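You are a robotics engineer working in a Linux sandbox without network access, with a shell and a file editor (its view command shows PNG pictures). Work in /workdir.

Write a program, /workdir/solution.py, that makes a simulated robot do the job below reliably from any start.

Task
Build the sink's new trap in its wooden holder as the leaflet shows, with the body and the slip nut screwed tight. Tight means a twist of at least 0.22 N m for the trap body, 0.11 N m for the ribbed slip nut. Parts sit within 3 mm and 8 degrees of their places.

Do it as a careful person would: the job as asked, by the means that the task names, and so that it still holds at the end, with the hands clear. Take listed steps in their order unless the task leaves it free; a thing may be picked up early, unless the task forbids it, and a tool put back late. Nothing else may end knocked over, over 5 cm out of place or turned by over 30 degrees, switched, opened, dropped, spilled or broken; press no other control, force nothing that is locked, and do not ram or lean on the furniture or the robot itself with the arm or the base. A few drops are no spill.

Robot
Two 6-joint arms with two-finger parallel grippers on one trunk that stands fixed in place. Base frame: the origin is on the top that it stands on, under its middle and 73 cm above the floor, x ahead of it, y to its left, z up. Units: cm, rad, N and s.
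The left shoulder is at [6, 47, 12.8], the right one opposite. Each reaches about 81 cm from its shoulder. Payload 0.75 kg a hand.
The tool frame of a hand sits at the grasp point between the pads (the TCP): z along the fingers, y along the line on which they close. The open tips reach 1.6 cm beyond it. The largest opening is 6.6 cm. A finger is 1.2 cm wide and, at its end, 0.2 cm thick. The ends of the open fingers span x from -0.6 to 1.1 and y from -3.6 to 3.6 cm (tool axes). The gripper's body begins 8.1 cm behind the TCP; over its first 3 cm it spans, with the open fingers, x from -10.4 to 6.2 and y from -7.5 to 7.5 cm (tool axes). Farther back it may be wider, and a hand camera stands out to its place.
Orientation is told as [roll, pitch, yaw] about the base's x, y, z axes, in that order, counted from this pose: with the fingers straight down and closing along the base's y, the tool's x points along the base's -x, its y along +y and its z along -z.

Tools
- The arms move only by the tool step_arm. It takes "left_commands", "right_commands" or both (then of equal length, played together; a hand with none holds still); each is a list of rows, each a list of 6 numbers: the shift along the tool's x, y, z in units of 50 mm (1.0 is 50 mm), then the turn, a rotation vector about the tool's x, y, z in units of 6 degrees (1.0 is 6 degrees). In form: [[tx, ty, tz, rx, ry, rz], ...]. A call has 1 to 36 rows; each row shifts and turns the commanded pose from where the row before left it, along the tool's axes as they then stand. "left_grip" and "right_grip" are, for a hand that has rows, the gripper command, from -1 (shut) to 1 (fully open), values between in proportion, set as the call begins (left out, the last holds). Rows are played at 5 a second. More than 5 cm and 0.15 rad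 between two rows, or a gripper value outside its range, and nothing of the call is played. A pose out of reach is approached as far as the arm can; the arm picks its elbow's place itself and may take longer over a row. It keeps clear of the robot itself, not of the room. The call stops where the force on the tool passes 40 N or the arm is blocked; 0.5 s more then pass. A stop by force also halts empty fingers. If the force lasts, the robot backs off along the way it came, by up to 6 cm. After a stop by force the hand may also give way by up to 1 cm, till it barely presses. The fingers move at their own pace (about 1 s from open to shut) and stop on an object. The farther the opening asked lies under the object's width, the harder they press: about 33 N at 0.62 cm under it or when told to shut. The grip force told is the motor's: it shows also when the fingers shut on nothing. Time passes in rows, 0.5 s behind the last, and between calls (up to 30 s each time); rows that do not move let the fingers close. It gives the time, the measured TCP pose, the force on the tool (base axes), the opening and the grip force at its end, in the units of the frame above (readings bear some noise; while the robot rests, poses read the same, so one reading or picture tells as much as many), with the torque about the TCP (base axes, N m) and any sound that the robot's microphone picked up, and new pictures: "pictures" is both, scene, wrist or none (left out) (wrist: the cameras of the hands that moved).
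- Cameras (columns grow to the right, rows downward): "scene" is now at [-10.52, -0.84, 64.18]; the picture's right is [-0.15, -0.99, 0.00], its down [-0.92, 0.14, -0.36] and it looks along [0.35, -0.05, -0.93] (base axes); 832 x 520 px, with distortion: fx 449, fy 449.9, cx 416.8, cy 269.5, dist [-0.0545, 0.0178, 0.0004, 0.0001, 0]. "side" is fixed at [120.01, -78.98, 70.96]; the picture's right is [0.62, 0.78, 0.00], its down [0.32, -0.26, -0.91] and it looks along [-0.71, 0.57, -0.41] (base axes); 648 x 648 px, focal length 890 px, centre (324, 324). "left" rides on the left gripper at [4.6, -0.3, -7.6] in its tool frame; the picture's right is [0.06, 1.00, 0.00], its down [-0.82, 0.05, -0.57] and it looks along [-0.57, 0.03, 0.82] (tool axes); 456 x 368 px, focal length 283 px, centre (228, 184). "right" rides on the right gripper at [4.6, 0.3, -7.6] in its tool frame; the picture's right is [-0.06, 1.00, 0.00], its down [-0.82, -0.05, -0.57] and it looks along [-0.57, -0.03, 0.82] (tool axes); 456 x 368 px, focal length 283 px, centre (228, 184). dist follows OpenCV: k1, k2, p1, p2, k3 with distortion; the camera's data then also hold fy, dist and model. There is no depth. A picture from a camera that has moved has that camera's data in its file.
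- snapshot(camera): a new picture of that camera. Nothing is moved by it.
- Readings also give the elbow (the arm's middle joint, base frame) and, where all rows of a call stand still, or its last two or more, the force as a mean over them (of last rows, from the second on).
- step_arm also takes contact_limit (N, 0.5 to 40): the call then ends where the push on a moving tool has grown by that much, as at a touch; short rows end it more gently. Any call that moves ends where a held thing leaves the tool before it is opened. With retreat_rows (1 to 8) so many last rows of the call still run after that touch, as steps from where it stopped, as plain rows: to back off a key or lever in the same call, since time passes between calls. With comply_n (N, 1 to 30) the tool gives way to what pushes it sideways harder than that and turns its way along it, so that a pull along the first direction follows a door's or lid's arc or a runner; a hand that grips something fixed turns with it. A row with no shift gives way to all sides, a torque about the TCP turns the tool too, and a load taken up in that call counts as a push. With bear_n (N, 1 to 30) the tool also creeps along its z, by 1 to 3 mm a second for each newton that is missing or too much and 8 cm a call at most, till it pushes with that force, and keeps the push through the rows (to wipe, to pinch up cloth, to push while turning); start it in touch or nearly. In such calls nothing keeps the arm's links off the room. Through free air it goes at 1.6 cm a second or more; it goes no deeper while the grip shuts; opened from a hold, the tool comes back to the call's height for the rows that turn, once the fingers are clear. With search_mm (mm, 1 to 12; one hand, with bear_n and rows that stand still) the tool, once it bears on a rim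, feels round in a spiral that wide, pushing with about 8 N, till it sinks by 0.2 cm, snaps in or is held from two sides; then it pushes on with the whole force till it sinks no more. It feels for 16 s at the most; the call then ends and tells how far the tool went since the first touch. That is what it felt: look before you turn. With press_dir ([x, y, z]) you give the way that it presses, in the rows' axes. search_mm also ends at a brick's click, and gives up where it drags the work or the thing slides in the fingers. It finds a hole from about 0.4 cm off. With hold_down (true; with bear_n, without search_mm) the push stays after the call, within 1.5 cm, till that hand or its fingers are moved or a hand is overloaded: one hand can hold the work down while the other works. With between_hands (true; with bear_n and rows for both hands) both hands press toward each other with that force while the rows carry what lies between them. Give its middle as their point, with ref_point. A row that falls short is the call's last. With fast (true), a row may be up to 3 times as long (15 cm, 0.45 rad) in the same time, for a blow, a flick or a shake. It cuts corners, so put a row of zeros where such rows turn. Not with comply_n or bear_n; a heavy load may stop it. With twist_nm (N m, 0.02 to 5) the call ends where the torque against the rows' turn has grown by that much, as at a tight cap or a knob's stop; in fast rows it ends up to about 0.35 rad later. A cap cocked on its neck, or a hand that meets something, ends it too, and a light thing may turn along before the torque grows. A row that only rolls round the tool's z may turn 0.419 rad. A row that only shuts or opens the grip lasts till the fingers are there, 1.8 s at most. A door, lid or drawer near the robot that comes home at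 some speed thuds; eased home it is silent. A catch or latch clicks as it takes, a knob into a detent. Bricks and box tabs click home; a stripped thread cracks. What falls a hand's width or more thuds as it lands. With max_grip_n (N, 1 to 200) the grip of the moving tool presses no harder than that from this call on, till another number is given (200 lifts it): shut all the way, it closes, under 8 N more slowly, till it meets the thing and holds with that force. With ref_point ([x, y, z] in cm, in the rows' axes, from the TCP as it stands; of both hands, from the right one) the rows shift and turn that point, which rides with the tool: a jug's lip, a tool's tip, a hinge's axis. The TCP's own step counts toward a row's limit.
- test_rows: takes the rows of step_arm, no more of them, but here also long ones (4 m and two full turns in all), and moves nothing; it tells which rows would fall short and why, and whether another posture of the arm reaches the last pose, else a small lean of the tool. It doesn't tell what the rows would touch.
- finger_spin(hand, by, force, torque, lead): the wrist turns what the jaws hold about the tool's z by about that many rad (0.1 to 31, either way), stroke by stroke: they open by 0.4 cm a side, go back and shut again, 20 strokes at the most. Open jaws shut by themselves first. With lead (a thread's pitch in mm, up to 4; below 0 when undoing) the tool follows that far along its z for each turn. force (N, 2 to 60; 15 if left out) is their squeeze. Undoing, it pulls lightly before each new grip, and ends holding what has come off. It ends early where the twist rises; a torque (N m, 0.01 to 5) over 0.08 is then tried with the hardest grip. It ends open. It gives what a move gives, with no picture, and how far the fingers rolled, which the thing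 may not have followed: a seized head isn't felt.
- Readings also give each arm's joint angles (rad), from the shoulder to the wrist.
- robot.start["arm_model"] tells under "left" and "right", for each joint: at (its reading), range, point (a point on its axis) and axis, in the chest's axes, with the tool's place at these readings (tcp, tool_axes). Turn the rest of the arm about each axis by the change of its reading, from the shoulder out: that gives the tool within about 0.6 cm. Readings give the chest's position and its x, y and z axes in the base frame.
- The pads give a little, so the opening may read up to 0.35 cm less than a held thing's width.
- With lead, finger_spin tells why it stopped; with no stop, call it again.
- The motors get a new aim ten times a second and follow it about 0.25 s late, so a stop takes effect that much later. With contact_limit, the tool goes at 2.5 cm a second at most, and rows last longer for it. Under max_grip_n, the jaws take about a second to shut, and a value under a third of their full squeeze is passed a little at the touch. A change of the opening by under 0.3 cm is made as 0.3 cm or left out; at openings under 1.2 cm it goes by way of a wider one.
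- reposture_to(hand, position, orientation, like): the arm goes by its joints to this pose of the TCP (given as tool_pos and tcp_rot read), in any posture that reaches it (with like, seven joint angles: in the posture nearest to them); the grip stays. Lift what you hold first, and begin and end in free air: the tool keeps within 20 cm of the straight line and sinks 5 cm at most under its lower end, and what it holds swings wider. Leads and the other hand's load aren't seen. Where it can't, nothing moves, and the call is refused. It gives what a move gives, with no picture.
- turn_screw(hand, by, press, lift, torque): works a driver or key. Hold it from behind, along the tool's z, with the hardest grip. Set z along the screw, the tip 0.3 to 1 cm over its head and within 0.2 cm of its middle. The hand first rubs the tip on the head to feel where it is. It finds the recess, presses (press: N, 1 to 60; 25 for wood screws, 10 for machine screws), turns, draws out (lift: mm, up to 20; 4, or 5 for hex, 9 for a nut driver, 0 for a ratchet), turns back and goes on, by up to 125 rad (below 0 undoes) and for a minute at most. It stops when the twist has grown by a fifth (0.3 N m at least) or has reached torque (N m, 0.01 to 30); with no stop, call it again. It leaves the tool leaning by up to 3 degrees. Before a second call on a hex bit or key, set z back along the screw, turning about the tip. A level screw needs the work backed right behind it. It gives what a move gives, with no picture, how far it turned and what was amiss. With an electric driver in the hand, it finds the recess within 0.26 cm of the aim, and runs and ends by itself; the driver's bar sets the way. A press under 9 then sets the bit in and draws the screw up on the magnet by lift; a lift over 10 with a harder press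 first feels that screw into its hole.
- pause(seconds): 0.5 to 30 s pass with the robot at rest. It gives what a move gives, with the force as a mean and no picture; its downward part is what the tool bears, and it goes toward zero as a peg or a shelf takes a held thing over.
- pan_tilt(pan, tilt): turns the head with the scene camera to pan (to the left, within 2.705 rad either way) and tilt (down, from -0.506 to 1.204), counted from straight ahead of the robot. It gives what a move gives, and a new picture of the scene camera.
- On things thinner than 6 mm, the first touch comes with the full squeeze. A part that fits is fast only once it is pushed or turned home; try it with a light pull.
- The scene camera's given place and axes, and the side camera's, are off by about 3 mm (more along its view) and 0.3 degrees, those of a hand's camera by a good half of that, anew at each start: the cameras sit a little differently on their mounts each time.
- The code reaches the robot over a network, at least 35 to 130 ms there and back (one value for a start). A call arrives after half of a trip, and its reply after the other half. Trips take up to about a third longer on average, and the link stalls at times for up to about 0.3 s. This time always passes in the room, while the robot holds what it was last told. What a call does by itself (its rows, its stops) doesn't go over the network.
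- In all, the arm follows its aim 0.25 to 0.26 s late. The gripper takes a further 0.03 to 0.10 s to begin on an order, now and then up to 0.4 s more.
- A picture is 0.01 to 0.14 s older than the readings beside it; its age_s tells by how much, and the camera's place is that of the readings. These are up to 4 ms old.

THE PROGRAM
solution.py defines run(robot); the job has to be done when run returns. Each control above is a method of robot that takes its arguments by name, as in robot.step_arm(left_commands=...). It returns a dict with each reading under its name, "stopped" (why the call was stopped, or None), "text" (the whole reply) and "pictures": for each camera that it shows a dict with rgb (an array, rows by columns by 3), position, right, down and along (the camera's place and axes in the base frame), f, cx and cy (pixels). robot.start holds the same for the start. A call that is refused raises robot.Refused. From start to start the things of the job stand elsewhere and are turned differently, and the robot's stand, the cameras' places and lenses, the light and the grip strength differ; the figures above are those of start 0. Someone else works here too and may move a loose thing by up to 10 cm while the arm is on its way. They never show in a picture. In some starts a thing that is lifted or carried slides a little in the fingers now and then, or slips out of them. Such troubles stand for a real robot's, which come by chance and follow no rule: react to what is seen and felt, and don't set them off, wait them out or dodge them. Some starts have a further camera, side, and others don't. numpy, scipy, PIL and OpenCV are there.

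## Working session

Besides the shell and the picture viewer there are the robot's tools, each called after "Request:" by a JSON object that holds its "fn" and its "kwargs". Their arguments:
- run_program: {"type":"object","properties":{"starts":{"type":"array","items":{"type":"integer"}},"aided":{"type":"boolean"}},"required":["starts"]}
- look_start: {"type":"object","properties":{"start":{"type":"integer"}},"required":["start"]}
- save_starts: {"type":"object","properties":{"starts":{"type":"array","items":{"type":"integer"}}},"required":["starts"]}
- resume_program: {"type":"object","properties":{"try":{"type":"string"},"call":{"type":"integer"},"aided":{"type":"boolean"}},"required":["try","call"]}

Start 0 reads:
time: 0.0
left_tool_pos: [32.39, 14.07, 21.27]
left_tcp_rot: [0.014, 0.012, -0.003]
left_wrist_force: [0.3, -0.4, 0.0]
left_ft_torque: [0.01, 0.03, 0.0]
left_width: 6.6
left_grasp_force: 0.1
left_joint angles: [0.894, 0.229, 0.0, 1.323, 0.002, 1.609, 0.89]
left_elbow: [13.9, 37.21, 40.7]
right_tool_pos: [33.3, -11.47, 25.5]
right_tcp_rot: [-0.017, 0.014, 0.007]
right_wrist_force: [0.1, 0.3, 0.2]
right_ft_torque: [0.01, -0.02, 0.01]
right_width: 6.6
right_grasp_force: 0.0
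right_joint angles: [0.915, 0.353, 0.0, 0.997, 0.002, 1.815, 0.908]
right_elbow: [15.71, -34.31, 38.88]
chest position: [0.0, 0.01, 12.78]
chest axes: [[1.0, 0.0004, 0.0], [-0.0004, 1.0, 0.0], [0.0, 0.0, 1.0]]
head pan, tilt: [-0.152, 1.206]
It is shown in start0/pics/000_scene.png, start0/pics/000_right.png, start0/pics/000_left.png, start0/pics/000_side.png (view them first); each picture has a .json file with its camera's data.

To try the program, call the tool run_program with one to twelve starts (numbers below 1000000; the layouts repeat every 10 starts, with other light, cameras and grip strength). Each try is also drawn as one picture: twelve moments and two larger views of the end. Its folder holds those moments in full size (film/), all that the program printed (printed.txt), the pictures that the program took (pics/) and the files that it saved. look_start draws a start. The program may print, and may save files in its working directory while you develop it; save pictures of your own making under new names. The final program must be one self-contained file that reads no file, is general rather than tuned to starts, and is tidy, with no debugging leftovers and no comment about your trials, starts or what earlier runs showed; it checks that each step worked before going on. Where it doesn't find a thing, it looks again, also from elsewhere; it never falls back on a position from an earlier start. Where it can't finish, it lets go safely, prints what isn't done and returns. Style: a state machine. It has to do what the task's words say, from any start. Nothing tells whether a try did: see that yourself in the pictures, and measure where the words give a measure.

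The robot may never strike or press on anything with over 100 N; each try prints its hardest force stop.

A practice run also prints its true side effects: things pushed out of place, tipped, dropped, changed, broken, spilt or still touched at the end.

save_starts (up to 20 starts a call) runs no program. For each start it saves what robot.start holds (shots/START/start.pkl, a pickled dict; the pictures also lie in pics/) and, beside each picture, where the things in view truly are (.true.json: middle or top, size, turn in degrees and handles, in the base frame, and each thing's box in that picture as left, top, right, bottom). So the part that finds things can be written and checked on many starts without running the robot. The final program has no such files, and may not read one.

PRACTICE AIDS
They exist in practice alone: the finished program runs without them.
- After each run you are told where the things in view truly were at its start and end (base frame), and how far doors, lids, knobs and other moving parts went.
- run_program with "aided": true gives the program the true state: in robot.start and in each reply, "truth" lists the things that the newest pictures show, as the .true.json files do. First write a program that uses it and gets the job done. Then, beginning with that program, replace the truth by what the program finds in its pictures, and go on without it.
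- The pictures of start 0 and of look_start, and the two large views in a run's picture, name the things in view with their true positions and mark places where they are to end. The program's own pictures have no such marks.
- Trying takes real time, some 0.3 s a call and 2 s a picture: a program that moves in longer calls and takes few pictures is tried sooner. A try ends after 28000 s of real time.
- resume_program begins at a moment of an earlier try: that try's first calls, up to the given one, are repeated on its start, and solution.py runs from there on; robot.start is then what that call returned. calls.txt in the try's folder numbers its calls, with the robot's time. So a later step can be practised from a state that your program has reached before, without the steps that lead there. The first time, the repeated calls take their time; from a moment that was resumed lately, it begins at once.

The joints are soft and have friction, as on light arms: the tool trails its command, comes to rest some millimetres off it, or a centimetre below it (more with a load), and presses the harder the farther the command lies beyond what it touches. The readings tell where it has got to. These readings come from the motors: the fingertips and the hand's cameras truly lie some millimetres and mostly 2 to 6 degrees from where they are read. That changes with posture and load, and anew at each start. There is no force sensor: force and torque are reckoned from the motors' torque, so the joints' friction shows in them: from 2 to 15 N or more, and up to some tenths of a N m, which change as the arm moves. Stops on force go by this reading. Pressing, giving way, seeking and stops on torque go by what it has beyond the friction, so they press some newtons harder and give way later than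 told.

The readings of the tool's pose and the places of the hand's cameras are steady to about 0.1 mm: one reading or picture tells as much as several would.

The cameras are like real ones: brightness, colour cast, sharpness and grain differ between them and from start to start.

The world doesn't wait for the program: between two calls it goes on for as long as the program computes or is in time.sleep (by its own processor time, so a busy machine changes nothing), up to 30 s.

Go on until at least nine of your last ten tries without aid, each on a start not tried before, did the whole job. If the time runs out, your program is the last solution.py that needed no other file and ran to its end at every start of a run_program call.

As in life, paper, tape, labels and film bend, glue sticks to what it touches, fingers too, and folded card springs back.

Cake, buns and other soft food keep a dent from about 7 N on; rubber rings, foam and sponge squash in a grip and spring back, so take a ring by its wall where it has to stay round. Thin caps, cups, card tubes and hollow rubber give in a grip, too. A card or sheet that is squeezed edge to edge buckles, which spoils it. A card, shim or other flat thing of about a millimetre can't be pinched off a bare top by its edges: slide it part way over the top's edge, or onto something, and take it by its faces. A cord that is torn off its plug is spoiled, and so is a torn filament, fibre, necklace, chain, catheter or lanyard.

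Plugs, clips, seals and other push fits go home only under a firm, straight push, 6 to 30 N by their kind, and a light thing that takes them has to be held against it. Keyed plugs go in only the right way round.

```bash
cd /workdir && ls -laR . | head -50 && cat start0/pics/*.json && nproc && free -g && python3 -c "import numpy, scipy, cv2, PIL; print(numpy.__version__, scipy.__version__, cv2.__version__, PIL.__version__)"; python3 --version
```

```text
.:
total 16
drwxr-xr-x  4 agent agent 4096 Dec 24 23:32 .
drwxr-xr-x 22 root  root  4096 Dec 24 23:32 ..
drwxr-xr-x  2 agent agent 4096 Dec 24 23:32 pics
drwxr-xr-x  3 agent agent 4096 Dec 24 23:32 start0

./pics:
total 8
drwxr-xr-x 2 agent agent 4096 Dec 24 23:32 .
drwxr-xr-x 4 agent agent 4096 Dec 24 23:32 ..

./start0:
total 12
drwxr-xr-x 3 agent agent 4096 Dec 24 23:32 .
drwxr-xr-x 4 agent agent 4096 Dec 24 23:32 ..
drwxr-xr-x 2 agent agent 4096 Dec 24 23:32 pics

./start0/pics:
total 1344
drwxr-xr-x 2 agent agent   4096 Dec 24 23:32 .
drwxr-xr-x 3 agent agent   4096 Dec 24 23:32 ..
-rw-r--r-- 1 agent agent    195 Jan  1  1970 000_left.json
-rw-r--r-- 1 agent agent 151553 Jan  1  1970 000_left.png
-rw-r--r-- 1 agent agent    197 Jan  1  1970 000_right.json
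-rw-r--r-- 1 agent agent 212105 Jan  1  1970 000_right.png
-rw-r--r-- 1 agent agent    274 Jan  1  1970 000_scene.json
-rw-r--r-- 1 agent agent 447275 Jan  1  1970 000_scene.png
-rw-r--r-- 1 agent agent    196 Jan  1  1970 000_side.json
-rw-r--r-- 1 agent agent 528918 Jan  1  1970 000_side.png
{"position": [27.86, 13.86, 28.85], "right": [-0.0563, 0.9983, 0.0157], "down": [0.8236, 0.0376, 0.5658], "along": [0.5643, 0.0448, -0.8244], "f": 283.3, "cx": 228.0, "cy": 184.0, "age_s": 0.033}{"position": [28.74, -11.17, 33.29], "right": [0.0517, 0.9985, -0.0171], "down": [0.8246, -0.0331, 0.5647], "along": [0.5634, -0.0433, -0.825], "f": 283.3, "cx": 228.0, "cy": 184.0, "age_s": 0.019}{"position": [-10.52, -0.84, 64.18], "right": [-0.151, -0.9885, 0.0], "down": [-0.9234, 0.1411, -0.3569], "along": [0.3528, -0.0539, -0.9341], "f": 449.0, "cx": 416.8, "cy": 269.5, "fy": 449.9, "dist": [-0.0545, 0.0178, 0.0004, 0.0001, 0], "model": "radial", "age_s": 0.028}{"position": [120.01, -78.98, 70.96], "right": [0.6234, 0.7819, 0.0], "down": [0.3201, -0.2552, -0.9124], "along": [-0.7134, 0.5688, -0.4094], "f": 890.2, "cx": 324.0, "cy": 324.0, "age_s": 0.039}2
               total        used        free      shared  buff/cache   available
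Mem:               3           0           3           0           0           3
Swap:              0           0           0
2.3.5 1.16.1 4.12.0 12.3.0
Python 3.13.15
```

View /workdir/start0/pics/000_scene.png

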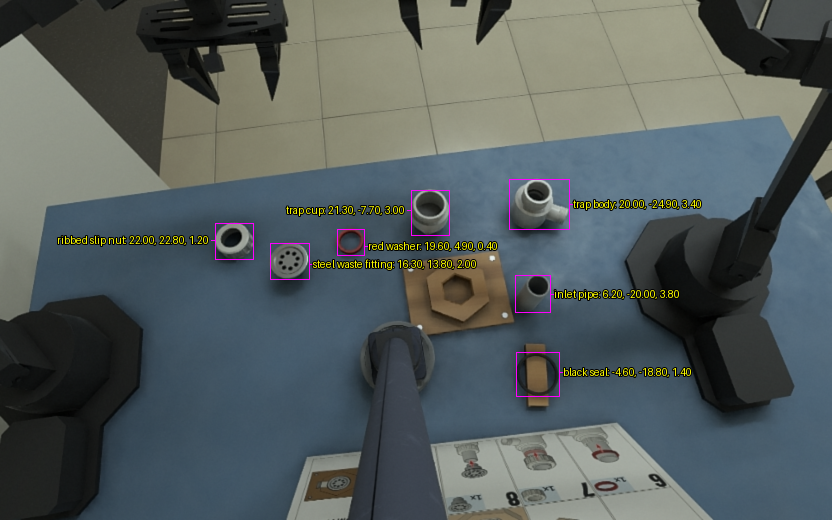

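View /workdir/start0/pics/000_right.png

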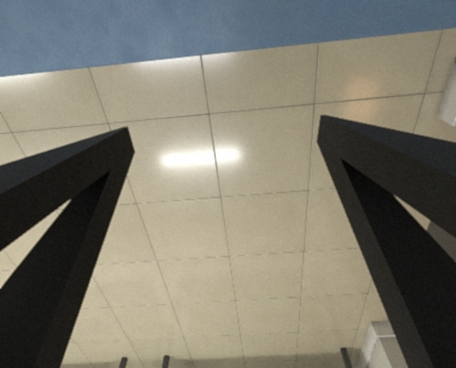

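View /workdir/start0/pics/000_left.png

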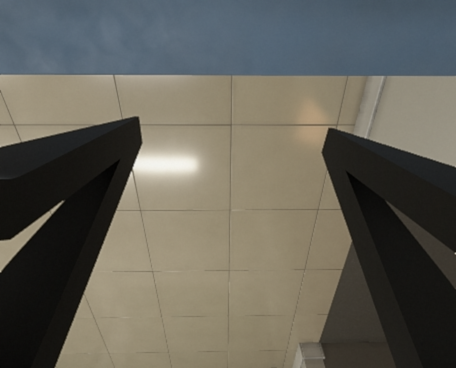

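View /workdir/start0/pics/000_side.png

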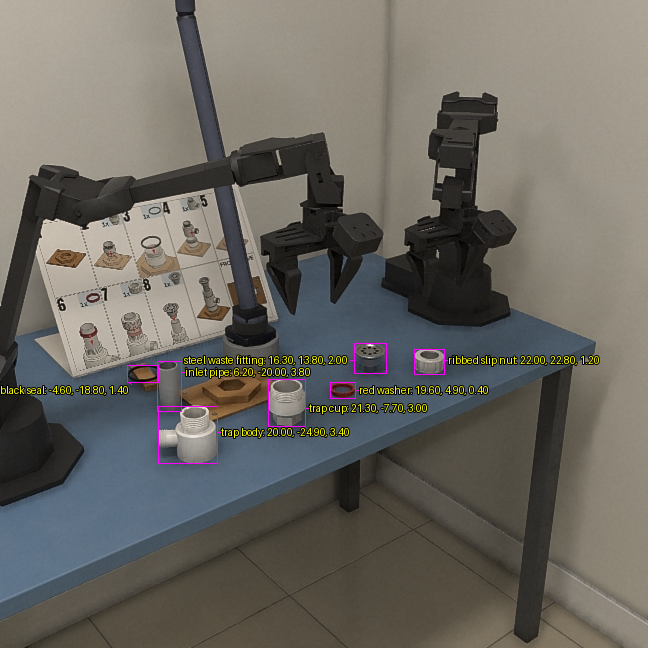

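Request:
{"fn": "save_starts", "kwargs": {"starts": [0,1,2,3,4,5,6,7,8,9]}}

```text
shots/0: start.pkl, pics/000_scene.true.json, pics/000_right.true.json, pics/000_left.true.json, pics/000_side.true.json
shots/1: start.pkl, pics/000_scene.true.json, pics/000_right.true.json, pics/000_left.true.json, pics/000_side.true.json
shots/2: start.pkl, pics/000_scene.true.json, pics/000_right.true.json, pics/000_left.true.json, pics/000_side.true.json
shots/3: start.pkl, pics/000_scene.true.json, pics/000_right.true.json, pics/000_left.true.json, pics/000_side.true.json
shots/4: start.pkl, pics/000_scene.true.json, pics/000_right.true.json, pics/000_left.true.json, pics/000_side.true.json
shots/5: start.pkl, pics/000_scene.true.json, pics/000_right.true.json, pics/000_left.true.json, pics/000_side.true.json
shots/6: start.pkl, pics/000_scene.true.json, pics/000_right.true.json, pics/000_left.true.json, pics/000_side.true.json
shots/7: start.pkl, pics/000_scene.true.json, pics/000_right.true.json, pics/000_left.true.json, pics/000_side.true.json
shots/8: start.pkl, pics/000_scene.true.json, pics/000_right.true.json, pics/000_left.true.json, pics/000_side.true.json
shots/9: start.pkl, pics/000_scene.true.json, pics/000_right.true.json, pics/000_left.true.json, pics/000_side.true.json
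```

```bash
cd /workdir && ls -R shots/0; cat shots/0/pics/000_scene.true.json; echo; cat shots/0/pics/000_side.true.json; echo; python3 -c "
import pickle, pprint
s=pickle.load(open('shots/0/start.pkl','rb'))
for k,v in s.items():
    if k=='pictures':
        for c,p in v.items(): print(c,{a:(b if a!='rgb' else b.shape) for a,b in p.items()})
    else: print(k,':',v)
"
```

```text
shots/0:
pics
start.pkl

shots/0/pics:
000_left.json
000_left.png
000_left.true.json
000_right.json
000_right.png
000_right.true.json
000_scene.json
000_scene.png
000_scene.true.json
000_side.json
000_side.png
000_side.true.json
{"time_s": 0.0, "things": [{"name": "trap cup", "centre": [21.3, -7.7, 3.0], "size": [5.8, 5.8, 6.0], "yaw": -168.0, "tilt": 0, "foot_top_z": [0.0, 6.0], "box": [411, 190, 449, 235]}, {"name": "black seal", "centre": [-4.6, -18.8, 1.4], "size": [5.7, 5.7, 0.4], "yaw": 80.0, "tilt": 0, "foot_top_z": [1.2, 1.6], "box": [516, 352, 559, 396]}, {"name": "inlet pipe", "centre": [6.2, -20.0, 3.8], "size": [3.1, 3.1, 7.5], "yaw": -115.0, "tilt": 0, "foot_top_z": [0.0, 7.5], "box": [515, 275, 550, 312]}, {"name": "red washer", "centre": [19.6, 4.9, 0.4], "size": [4.0, 4.0, 0.8], "yaw": -85.0, "tilt": 0, "foot_top_z": [0.0, 0.8], "box": [337, 229, 364, 255]}, {"name": "steel waste fitting", "centre": [16.3, 13.8, 2.0], "size": [5.6, 5.6, 3.9], "yaw": -174.0, "tilt": 0, "foot_top_z": [0.0, 3.9], "box": [270, 243, 309, 279]}, {"name": "trap body", "centre": [20.0, -24.9, 3.4], "size": [8.2, 5.7, 6.8], "yaw": -121.0, "tilt": 0, "foot_top_z": [0.0, 6.8], "box": [509, 179, 569, 229]}, {"name": "ribbed slip nut", "centre": [22.0, 22.8, 1.2], "size": [5.1, 5.1, 2.4], "yaw": 107.0, "tilt": 0, "foot_top_z": [0.0, 2.4], "box": [215, 223, 253, 259]}]}
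{"time_s": 0.0, "things": [{"name": "trap cup", "centre": [21.3, -7.7, 3.0], "size": [5.8, 5.8, 6.0], "yaw": -168.0, "tilt": 0, "foot_top_z": [0.0, 6.0], "box": [268, 379, 305, 426]}, {"name": "black seal", "centre": [-4.6, -18.8, 1.4], "size": [5.7, 5.7, 0.4], "yaw": 80.0, "tilt": 0, "foot_top_z": [1.2, 1.6], "box": [127, 365, 158, 382]}, {"name": "inlet pipe", "centre": [6.2, -20.0, 3.8], "size": [3.1, 3.1, 7.5], "yaw": -115.0, "tilt": 0, "foot_top_z": [0.0, 7.5], "box": [157, 361, 181, 411]}, {"name": "red washer", "centre": [19.6, 4.9, 0.4], "size": [4.0, 4.0, 0.8], "yaw": -85.0, "tilt": 0, "foot_top_z": [0.0, 0.8], "box": [330, 382, 355, 398]}, {"name": "steel waste fitting", "centre": [16.3, 13.8, 2.0], "size": [5.6, 5.6, 3.9], "yaw": -174.0, "tilt": 0, "foot_top_z": [0.0, 3.9], "box": [354, 343, 386, 373]}, {"name": "trap body", "centre": [20.0, -24.9, 3.4], "size": [8.2, 5.7, 6.8], "yaw": -121.0, "tilt": 0, "foot_top_z": [0.0, 6.8], "box": [158, 406, 217, 463]}, {"name": "ribbed slip nut", "centre": [22.0, 22.8, 1.2], "size": [5.1, 5.1, 2.4], "yaw": 107.0, "tilt": 0, "foot_top_z": [0.0, 2.4], "box": [414, 349, 444, 374]}]}
stopped : None
text : time: 0.0
left_tool_pos: [32.39, 14.07, 21.27]
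left_tcp_rot: [0.014, 0.012, -0.003]
left_wrist_force: [0.3, -0.4, 0.0]
left_ft_torque: [0.01, 0.03, 0.0]
left_width: 6.6
left_grasp_force: 0.1
left_joint angles: [0.894, 0.229, 0.0, 1.323, 0.002, 1.609, 0.89]
left_elbow: [13.9, 37.21, 40.7]
right_tool_pos: [33.3, -11.47, 25.5]
right_tcp_rot: [-0.017, 0.014, 0.007]
right_wrist_force: [0.1, 0.3, 0.2]
right_ft_torque: [0.01, -0.02, 0.01]
right_width: 6.6
right_grasp_force: 0.0
right_joint angles: [0.915, 0.353, 0.0, 0.997, 0.002, 1.815, 0.908]
right_elbow: [15.71, -34.31, 38.88]
chest position: [0.0, 0.01, 12.78]
chest axes: [[1.0, 0.0004, 0.0], [-0.0004, 1.0, 0.0], [0.0, 0.0, 1.0]]
head pan, tilt: [-0.152, 1.206]
time : 0.0
left_tool_pos : [32.39, 14.07, 21.27]
left_tcp_rot : [0.014, 0.012, -0.003]
left_wrist_force : [0.3, -0.4, 0.0]
left_ft_torque : [0.01, 0.03, 0.0]
left_width : 6.6
left_grasp_force : 0.1
left_joint angles : [0.894, 0.229, 0.0, 1.323, 0.002, 1.609, 0.89]
left_elbow : [13.9, 37.21, 40.7]
right_tool_pos : [33.3, -11.47, 25.5]
right_tcp_rot : [-0.017, 0.014, 0.007]
right_wrist_force : [0.1, 0.3, 0.2]
right_ft_torque : [0.01, -0.02, 0.01]
right_width : 6.6
right_grasp_force : 0.0
right_joint angles : [0.915, 0.353, 0.0, 0.997, 0.002, 1.815, 0.908]
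right_elbow : [15.71, -34.31, 38.88]
chest position : [0.0, 0.01, 12.78]
chest axes : [[1.0, 0.0004, 0.0], [-0.0004, 1.0, 0.0], [0.0, 0.0, 1.0]]
head pan, tilt : [-0.152, 1.206]
scene {'position': array([-10.52,  -0.84,  64.18]), 'right': array([-0.151 , -0.9885,  0.    ]), 'down': array([-0.9234,  0.1411, -0.3569]), 'along': array([ 0.3528, -0.0539, -0.9341]), 'f': 449.0, 'cx': 416.8, 'cy': 269.5, 'fy': 449.9, 'dist': array([-0.0545,  0.0178,  0.0004,  0.0001,  0.    ]), 'model': 'radial', 'age_s': 0.028, 'rgb': (520, 832, 3)}
right {'position': array([ 28.74, -11.17,  33.29]), 'right': array([ 0.0517,  0.9985, -0.0171]), 'down': array([ 0.8246, -0.0331,  0.5647]), 'along': array([ 0.5634, -0.0433, -0.825 ]), 'f': 283.3, 'cx': 228.0, 'cy': 184.0, 'age_s': 0.019, 'rgb': (368, 456, 3)}
left {'position': array([27.86, 13.86, 28.85]), 'right': array([-0.0563,  0.9983,  0.0157]), 'down': array([0.8236, 0.0376, 0.5658]), 'along': array([ 0.5643,  0.0448, -0.8244]), 'f': 283.3, 'cx': 228.0, 'cy': 184.0, 'age_s': 0.033, 'rgb': (368, 456, 3)}
side {'position': array([120.01, -78.98,  70.96]), 'right': array([0.6234, 0.7819, 0.    ]), 'down': array([ 0.3201, -0.2552, -0.9124]), 'along': array([-0.7134,  0.5688, -0.4094]), 'f': 890.2, 'cx': 324.0, 'cy': 324.0, 'age_s': 0.039, 'rgb': (648, 648, 3)}
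arm_model : {'left': {'at': [0.89431, 0.22899, 0.0, 1.32313, 0.00192, 1.60884, 0.88942], 'range': [[-3.05433, 3.05433], [-1.81514, 1.22173], [0.0, 0.0], [0.03491, 3.10669], [-3.05433, 3.05433], [-1.8326, 2.19911], [-3.05433, 3.05433]], 'point': [[6.0, 47.0, -4.8], [6.0, 47.0, 0.0], [6.0, 47.0, 0.0], [13.89, 37.17, 27.87], [26.41, 21.57, 28.24], [32.67, 13.78, 28.43], [32.53, 13.92, 17.96]], 'axis': [[0.0, 0.0, -1.0], [0.7798, 0.626, 0.0], [0.0, 0.0, 0.0], [0.7798, 0.626, 0.0], [-0.6259, 0.7797, -0.0187], [0.7798, 0.626, -0.002], [0.0137, -0.0139, 0.9998]], 'slides': [False, False, False, False, False, False, False], 'tcp': [32.4, 14.06, 8.46], 'tool_axes': [[-0.9999, 0.0041, 0.0129], [0.0043, 0.9999, 0.0139], [-0.0129, 0.0139, -0.9998]]}, 'right': {'at': [0.91508, 0.35291, 0.0, 0.99711, 0.00157, 1.81444, 0.90722], 'range': [[-3.05433, 3.05433], [-1.81514, 1.22173], [0.0, 0.0], [0.03491, 3.10669], [-3.05433, 3.05433], [-1.8326, 2.19911], [-3.05433, 3.05433]], 'point': [[6.0, -47.0, -4.8], [6.0, -47.0, 0.0], [6.0, -47.0, 0.0], [15.73, -34.35, 26.1], [27.63, -18.89, 30.48], [33.58, -11.16, 32.67], [33.42, -11.33, 22.2]], 'axis': [[0.0, 0.0, 1.0], [-0.7926, 0.6098, 0.0], [0.0, 0.0, 0.0], [-0.7926, 0.6098, 0.0], [0.595, 0.7733, 0.2191], [-0.7928, 0.6095, 0.0015], [-0.0151, -0.0172, -0.9997]], 'slides': [False, False, False, False, False, False, False], 'tcp': [33.28, -11.5, 12.7], 'tool_axes': [[-0.9999, -0.0072, 0.0144], [-0.0074, 0.9998, -0.017], [-0.0143, -0.0172, -0.9998]]}}
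```

```bash
cd /workdir && mkdir -p v && python3 -c "
import pickle, cv2, numpy as np
ims=[]
for i in range(10):
    s=pickle.load(open(f'shots/{i}/start.pkl','rb'))
    print(i, list(s['pictures'].keys()), s['head pan, tilt'], s['left_tool_pos'], s['right_tool_pos'], s['chest position'], s['pictures']['scene']['position'], s['pictures']['scene']['f'])
    ims.append(s['pictures']['scene']['rgb'][:,:,::-1])
cv2.imwrite('v/a.png', np.vstack([np.hstack(ims[0:2]),np.hstack(ims[2:4]),np.hstack(ims[4:6])]))
cv2.imwrite('v/b.png', np.vstack([np.hstack(ims[6:8]),np.hstack(ims[8:10])]))
s=pickle.load(open(f'shots/0/start.pkl','rb'))
im=s['pictures']['side']['rgb'][170:480,20:460,::-1]
cv2.imwrite('v/c.png', cv2.resize(im,None,fx=4,fy=4,interpolation=cv2.INTER_CUBIC))
import json
for i in range(10):
    t=json.load(open(f'shots/{i}/pics/000_scene.true.json'))
    print(i)
    for x in t['things']: print('   ',x['name'],x['centre'],x['size'],x['yaw'],x['foot_top_z'])
"
```

```text
0 ['scene', 'right', 'left', 'side'] [-0.152, 1.206] [32.39, 14.07, 21.27] [33.3, -11.47, 25.5] [0.0, 0.01, 12.78] [-10.52  -0.84  64.18] 449.0
1 ['scene', 'right', 'left', 'side'] [0.417, 1.058] [32.13, 14.61, 21.18] [31.37, -16.16, 21.28] [-0.01, 0.01, 12.8] [-9.98  2.68 65.09] 339.4
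2 ['scene', 'right', 'left', 'side'] [0.113, 1.176] [39.51, 47.12, 23.39] [39.73, -33.6, 24.1] [0.0, 0.0, 12.81] [-10.24   0.66  64.29] 390.3
3 ['scene', 'right', 'left', 'side'] [0.288, 1.162] [36.26, 20.65, 21.23] [33.84, -9.45, 21.14] [-0.03, -0.01, 12.8] [-10.36   1.66  64.44] 342.0
4 ['scene', 'right', 'left', 'side'] [-0.279, 1.201] [39.69, 46.91, 29.44] [30.23, -35.06, 30.23] [0.01, -0.02, 12.8] [-10.62  -1.53  64.21] 396.5
5 ['scene', 'right', 'left', 'side'] [0.143, 1.21] [30.97, 17.09, 28.2] [33.64, -10.35, 24.03] [-0.01, 0.01, 12.79] [-10.53   0.79  64.16] 372.7
6 ['scene', 'right', 'left', 'side'] [0.155, 1.201] [26.66, 38.33, 32.85] [28.58, 1.08, 21.1] [-0.01, 0.01, 12.8] [-10.48   0.86  64.22] 399.0
7 ['scene', 'right', 'left', 'side'] [-0.236, 1.159] [32.7, 13.2, 21.24] [36.43, -20.21, 21.27] [0.01, 0.0, 12.81] [-10.27  -1.37  64.46] 369.8
8 ['scene', 'right', 'left', 'side'] [-0.157, 1.079] [39.61, 46.91, 26.69] [39.82, -44.56, 27.39] [0.0, -0.0, 12.81] [-9.62 -1.01 64.95] 441.8
9 ['scene', 'right', 'left', 'side'] [-0.286, 1.201] [33.98, 9.55, 23.88] [31.03, -16.85, 24.63] [-0.0, -0.01, 12.8] [-10.63  -1.59  64.22] 375.2
0
    trap cup [21.3, -7.7, 3.0] [5.8, 5.8, 6.0] -168.0 [0.0, 6.0]
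    black seal [-4.6, -18.8, 1.4] [5.7, 5.7, 0.4] 80.0 [1.2, 1.6]
    inlet pipe [6.2, -20.0, 3.8] [3.1, 3.1, 7.5] -115.0 [0.0, 7.5]
    red washer [19.6, 4.9, 0.4] [4.0, 4.0, 0.8] -85.0 [0.0, 0.8]
    steel waste fitting [16.3, 13.8, 2.0] [5.6, 5.6, 3.9] -174.0 [0.0, 3.9]
    trap body [20.0, -24.9, 3.4] [8.2, 5.7, 6.8] -121.0 [0.0, 6.8]
    ribbed slip nut [22.0, 22.8, 1.2] [5.1, 5.1, 2.4] 107.0 [0.0, 2.4]
1
    trap cup [4.5, 11.6, 3.0] [5.8, 5.8, 6.0] -155.0 [0.0, 6.0]
    black seal [16.1, 28.0, 1.4] [5.7, 5.7, 0.4] -59.0 [1.2, 1.6]
    inlet pipe [15.2, 14.5, 3.8] [3.1, 3.1, 7.5] -157.0 [0.0, 7.5]
    red washer [10.1, -10.2, 0.4] [4.0, 4.0, 0.8] 46.0 [0.0, 0.8]
    steel waste fitting [7.0, -18.3, 2.0] [5.6, 5.6, 3.9] -90.0 [0.0, 3.9]
    trap body [27.1, 45.0, 3.4] [8.2, 5.7, 6.8] 58.0 [0.0, 6.8]
    ribbed slip nut [19.2, -14.9, 1.2] [5.1, 5.1, 2.4] 44.0 [0.0, 2.4]
    trap leaflet [37.6, 14.2, 13.3] [42.0, 19.3, 26.5] -91.0 [0.0, 26.5]
    seal rest [16.1, 28.0, 0.6] [2.8, 8.5, 1.2] -59.0 [0.0, 1.2]
2
    trap cup [21.5, 21.4, 3.0] [5.8, 5.8, 6.0] -66.0 [0.0, 6.0]
    black seal [20.1, 33.6, 1.4] [5.7, 5.7, 0.4] -100.0 [1.2, 1.6]
    inlet pipe [23.1, -7.6, 3.8] [3.1, 3.1, 7.5] -167.0 [0.0, 7.5]
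    red washer [2.8, 22.1, 0.4] [4.0, 4.0, 0.8] 19.0 [0.0, 0.8]
    steel waste fitting [15.6, -29.1, 2.0] [5.6, 5.6, 3.9] -6.0 [0.0, 3.9]
    trap body [4.4, 30.7, 3.4] [8.2, 5.7, 6.8] -10.0 [0.0, 6.8]
    ribbed slip nut [4.5, -22.9, 1.2] [5.1, 5.1, 2.4] 102.0 [0.0, 2.4]
    seal rest [20.1, 33.6, 0.6] [2.8, 8.5, 1.2] -100.0 [0.0, 1.2]
    trap leaflet [40.7, 12.9, 13.3] [42.0, 19.3, 26.5] -86.0 [0.0, 26.5]
3
    trap cup [10.3, 32.3, 3.0] [5.8, 5.8, 6.0] 32.0 [0.0, 6.0]
    black seal [14.7, 21.6, 1.4] [5.7, 5.7, 0.4] -74.0 [1.2, 1.6]
    inlet pipe [28.4, -3.9, 3.8] [3.1, 3.1, 7.5] -33.0 [0.0, 7.5]
    red washer [3.7, -23.0, 0.4] [4.0, 4.0, 0.8] -175.0 [0.0, 0.8]
    steel waste fitting [7.1, 8.3, 2.0] [5.6, 5.6, 3.9] -96.0 [0.0, 3.9]
    trap body [30.1, 12.2, 3.4] [8.2, 5.7, 6.8] 54.0 [0.0, 6.8]
    ribbed slip nut [19.4, -28.3, 1.2] [5.1, 5.1, 2.4] 127.0 [0.0, 2.4]
    trap leaflet [49.5, 8.7, 13.3] [42.0, 19.3, 26.5] -89.0 [0.0, 26.5]
    seal rest [14.7, 21.6, 0.6] [2.8, 8.5, 1.2] -74.0 [0.0, 1.2]
4
    trap cup [8.4, 10.6, 3.0] [5.8, 5.8, 6.0] -116.0 [0.0, 6.0]
    black seal [10.4, 25.3, 1.4] [5.7, 5.7, 0.4] -89.0 [1.2, 1.6]
    inlet pipe [0.0, -10.3, 3.8] [3.1, 3.1, 7.5] -172.0 [0.0, 7.5]
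    red washer [22.6, -21.1, 0.4] [4.0, 4.0, 0.8] 119.0 [0.0, 0.8]
    steel waste fitting [13.4, -16.0, 2.0] [5.6, 5.6, 3.9] -144.0 [0.0, 3.9]
    trap body [-3.3, 12.9, 3.4] [8.2, 5.7, 6.8] -121.0 [0.0, 6.8]
    ribbed slip nut [2.0, -31.0, 1.2] [5.1, 5.1, 2.4] 101.0 [0.0, 2.4]
    trap leaflet [39.4, -2.7, 13.3] [42.0, 19.3, 26.5] -89.0 [0.0, 26.5]
5
    trap cup [9.6, 21.5, 3.0] [5.8, 5.8, 6.0] -162.0 [0.0, 6.0]
    black seal [20.1, 22.5, 1.4] [5.7, 5.7, 0.4] -107.0 [1.2, 1.6]
    inlet pipe [25.5, 11.3, 3.8] [3.1, 3.1, 7.5] -170.0 [0.0, 7.5]
    red washer [3.6, 8.9, 0.4] [4.0, 4.0, 0.8] -69.0 [0.0, 0.8]
    steel waste fitting [4.7, -17.6, 2.0] [5.6, 5.6, 3.9] 114.0 [0.0, 3.9]
    trap body [-0.9, 20.3, 3.4] [8.2, 5.7, 6.8] -25.0 [0.0, 6.8]
    ribbed slip nut [20.2, -19.1, 1.2] [5.1, 5.1, 2.4] -155.0 [0.0, 2.4]
    trap leaflet [39.1, 13.1, 13.3] [42.0, 19.3, 26.5] -91.0 [0.0, 26.5]
    seal rest [20.1, 22.5, 0.6] [2.8, 8.5, 1.2] -107.0 [0.0, 1.2]
6
    trap cup [22.9, -7.6, 3.0] [5.8, 5.8, 6.0] -85.0 [0.0, 6.0]
    black seal [5.2, -11.1, 1.4] [5.7, 5.7, 0.4] 54.0 [1.2, 1.6]
    inlet pipe [14.4, 33.6, 3.8] [3.1, 3.1, 7.5] -76.0 [0.0, 7.5]
    red washer [11.9, 22.4, 0.4] [4.0, 4.0, 0.8] -9.0 [0.0, 0.8]
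    steel waste fitting [22.9, 22.0, 2.0] [5.6, 5.6, 3.9] -167.0 [0.0, 3.9]
    trap body [20.3, -18.4, 3.4] [8.2, 5.7, 6.8] 73.0 [0.0, 6.8]
    ribbed slip nut [23.4, 5.3, 1.2] [5.1, 5.1, 2.4] 40.0 [0.0, 2.4]
    seal rest [5.2, -11.1, 0.6] [2.8, 8.5, 1.2] 54.0 [0.0, 1.2]
7
    trap cup [24.9, -27.8, 3.0] [5.8, 5.8, 6.0] -67.0 [0.0, 6.0]
    black seal [15.0, -29.1, 1.4] [5.7, 5.7, 0.4] 81.0 [1.2, 1.6]
    inlet pipe [16.8, -19.4, 3.8] [3.1, 3.1, 7.5] -154.0 [0.0, 7.5]
    red washer [27.6, -0.7, 0.4] [4.0, 4.0, 0.8] 39.0 [0.0, 0.8]
    steel waste fitting [24.5, 18.7, 2.0] [5.6, 5.6, 3.9] 140.0 [0.0, 3.9]
    trap body [1.1, -12.8, 3.4] [8.2, 5.7, 6.8] 167.0 [0.0, 6.8]
    ribbed slip nut [5.7, 27.2, 1.2] [5.1, 5.1, 2.4] 89.0 [0.0, 2.4]
    seal rest [15.0, -29.1, 0.6] [2.8, 8.5, 1.2] 81.0 [0.0, 1.2]
8
    trap cup [3.2, -21.6, 3.0] [5.8, 5.8, 6.0] 41.0 [0.0, 6.0]
    black seal [31.4, 8.3, 1.4] [5.7, 5.7, 0.4] -106.0 [1.2, 1.6]
    inlet pipe [25.0, -16.0, 3.8] [3.1, 3.1, 7.5] -75.0 [0.0, 7.5]
    red washer [19.0, -22.8, 0.4] [4.0, 4.0, 0.8] -14.0 [0.0, 0.8]
    steel waste fitting [29.1, -25.2, 2.0] [5.6, 5.6, 3.9] 151.0 [0.0, 3.9]
    trap body [7.1, 23.2, 3.4] [8.2, 5.7, 6.8] -51.0 [0.0, 6.8]
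    ribbed slip nut [25.1, -40.4, 1.2] [5.1, 5.1, 2.4] 34.0 [0.0, 2.4]
9
    trap cup [24.7, -25.4, 3.0] [5.8, 5.8, 6.0] 0.0 [0.0, 6.0]
    black seal [4.7, -25.9, 1.4] [5.7, 5.7, 0.4] 51.0 [1.2, 1.6]
    inlet pipe [19.0, 20.2, 3.8] [3.1, 3.1, 7.5] 0.0 [0.0, 7.5]
    red washer [8.5, 23.0, 0.4] [4.0, 4.0, 0.8] -15.0 [0.0, 0.8]
    steel waste fitting [30.2, -7.6, 2.0] [5.6, 5.6, 3.9] -149.0 [0.0, 3.9]
    trap body [31.3, -46.4, 3.4] [8.2, 5.7, 6.8] 48.0 [0.0, 6.8]
    ribbed slip nut [28.1, 11.0, 1.2] [5.1, 5.1, 2.4] -150.0 [0.0, 2.4]
    seal rest [4.7, -25.9, 0.6] [2.8, 8.5, 1.2] 51.0 [0.0, 1.2]
```

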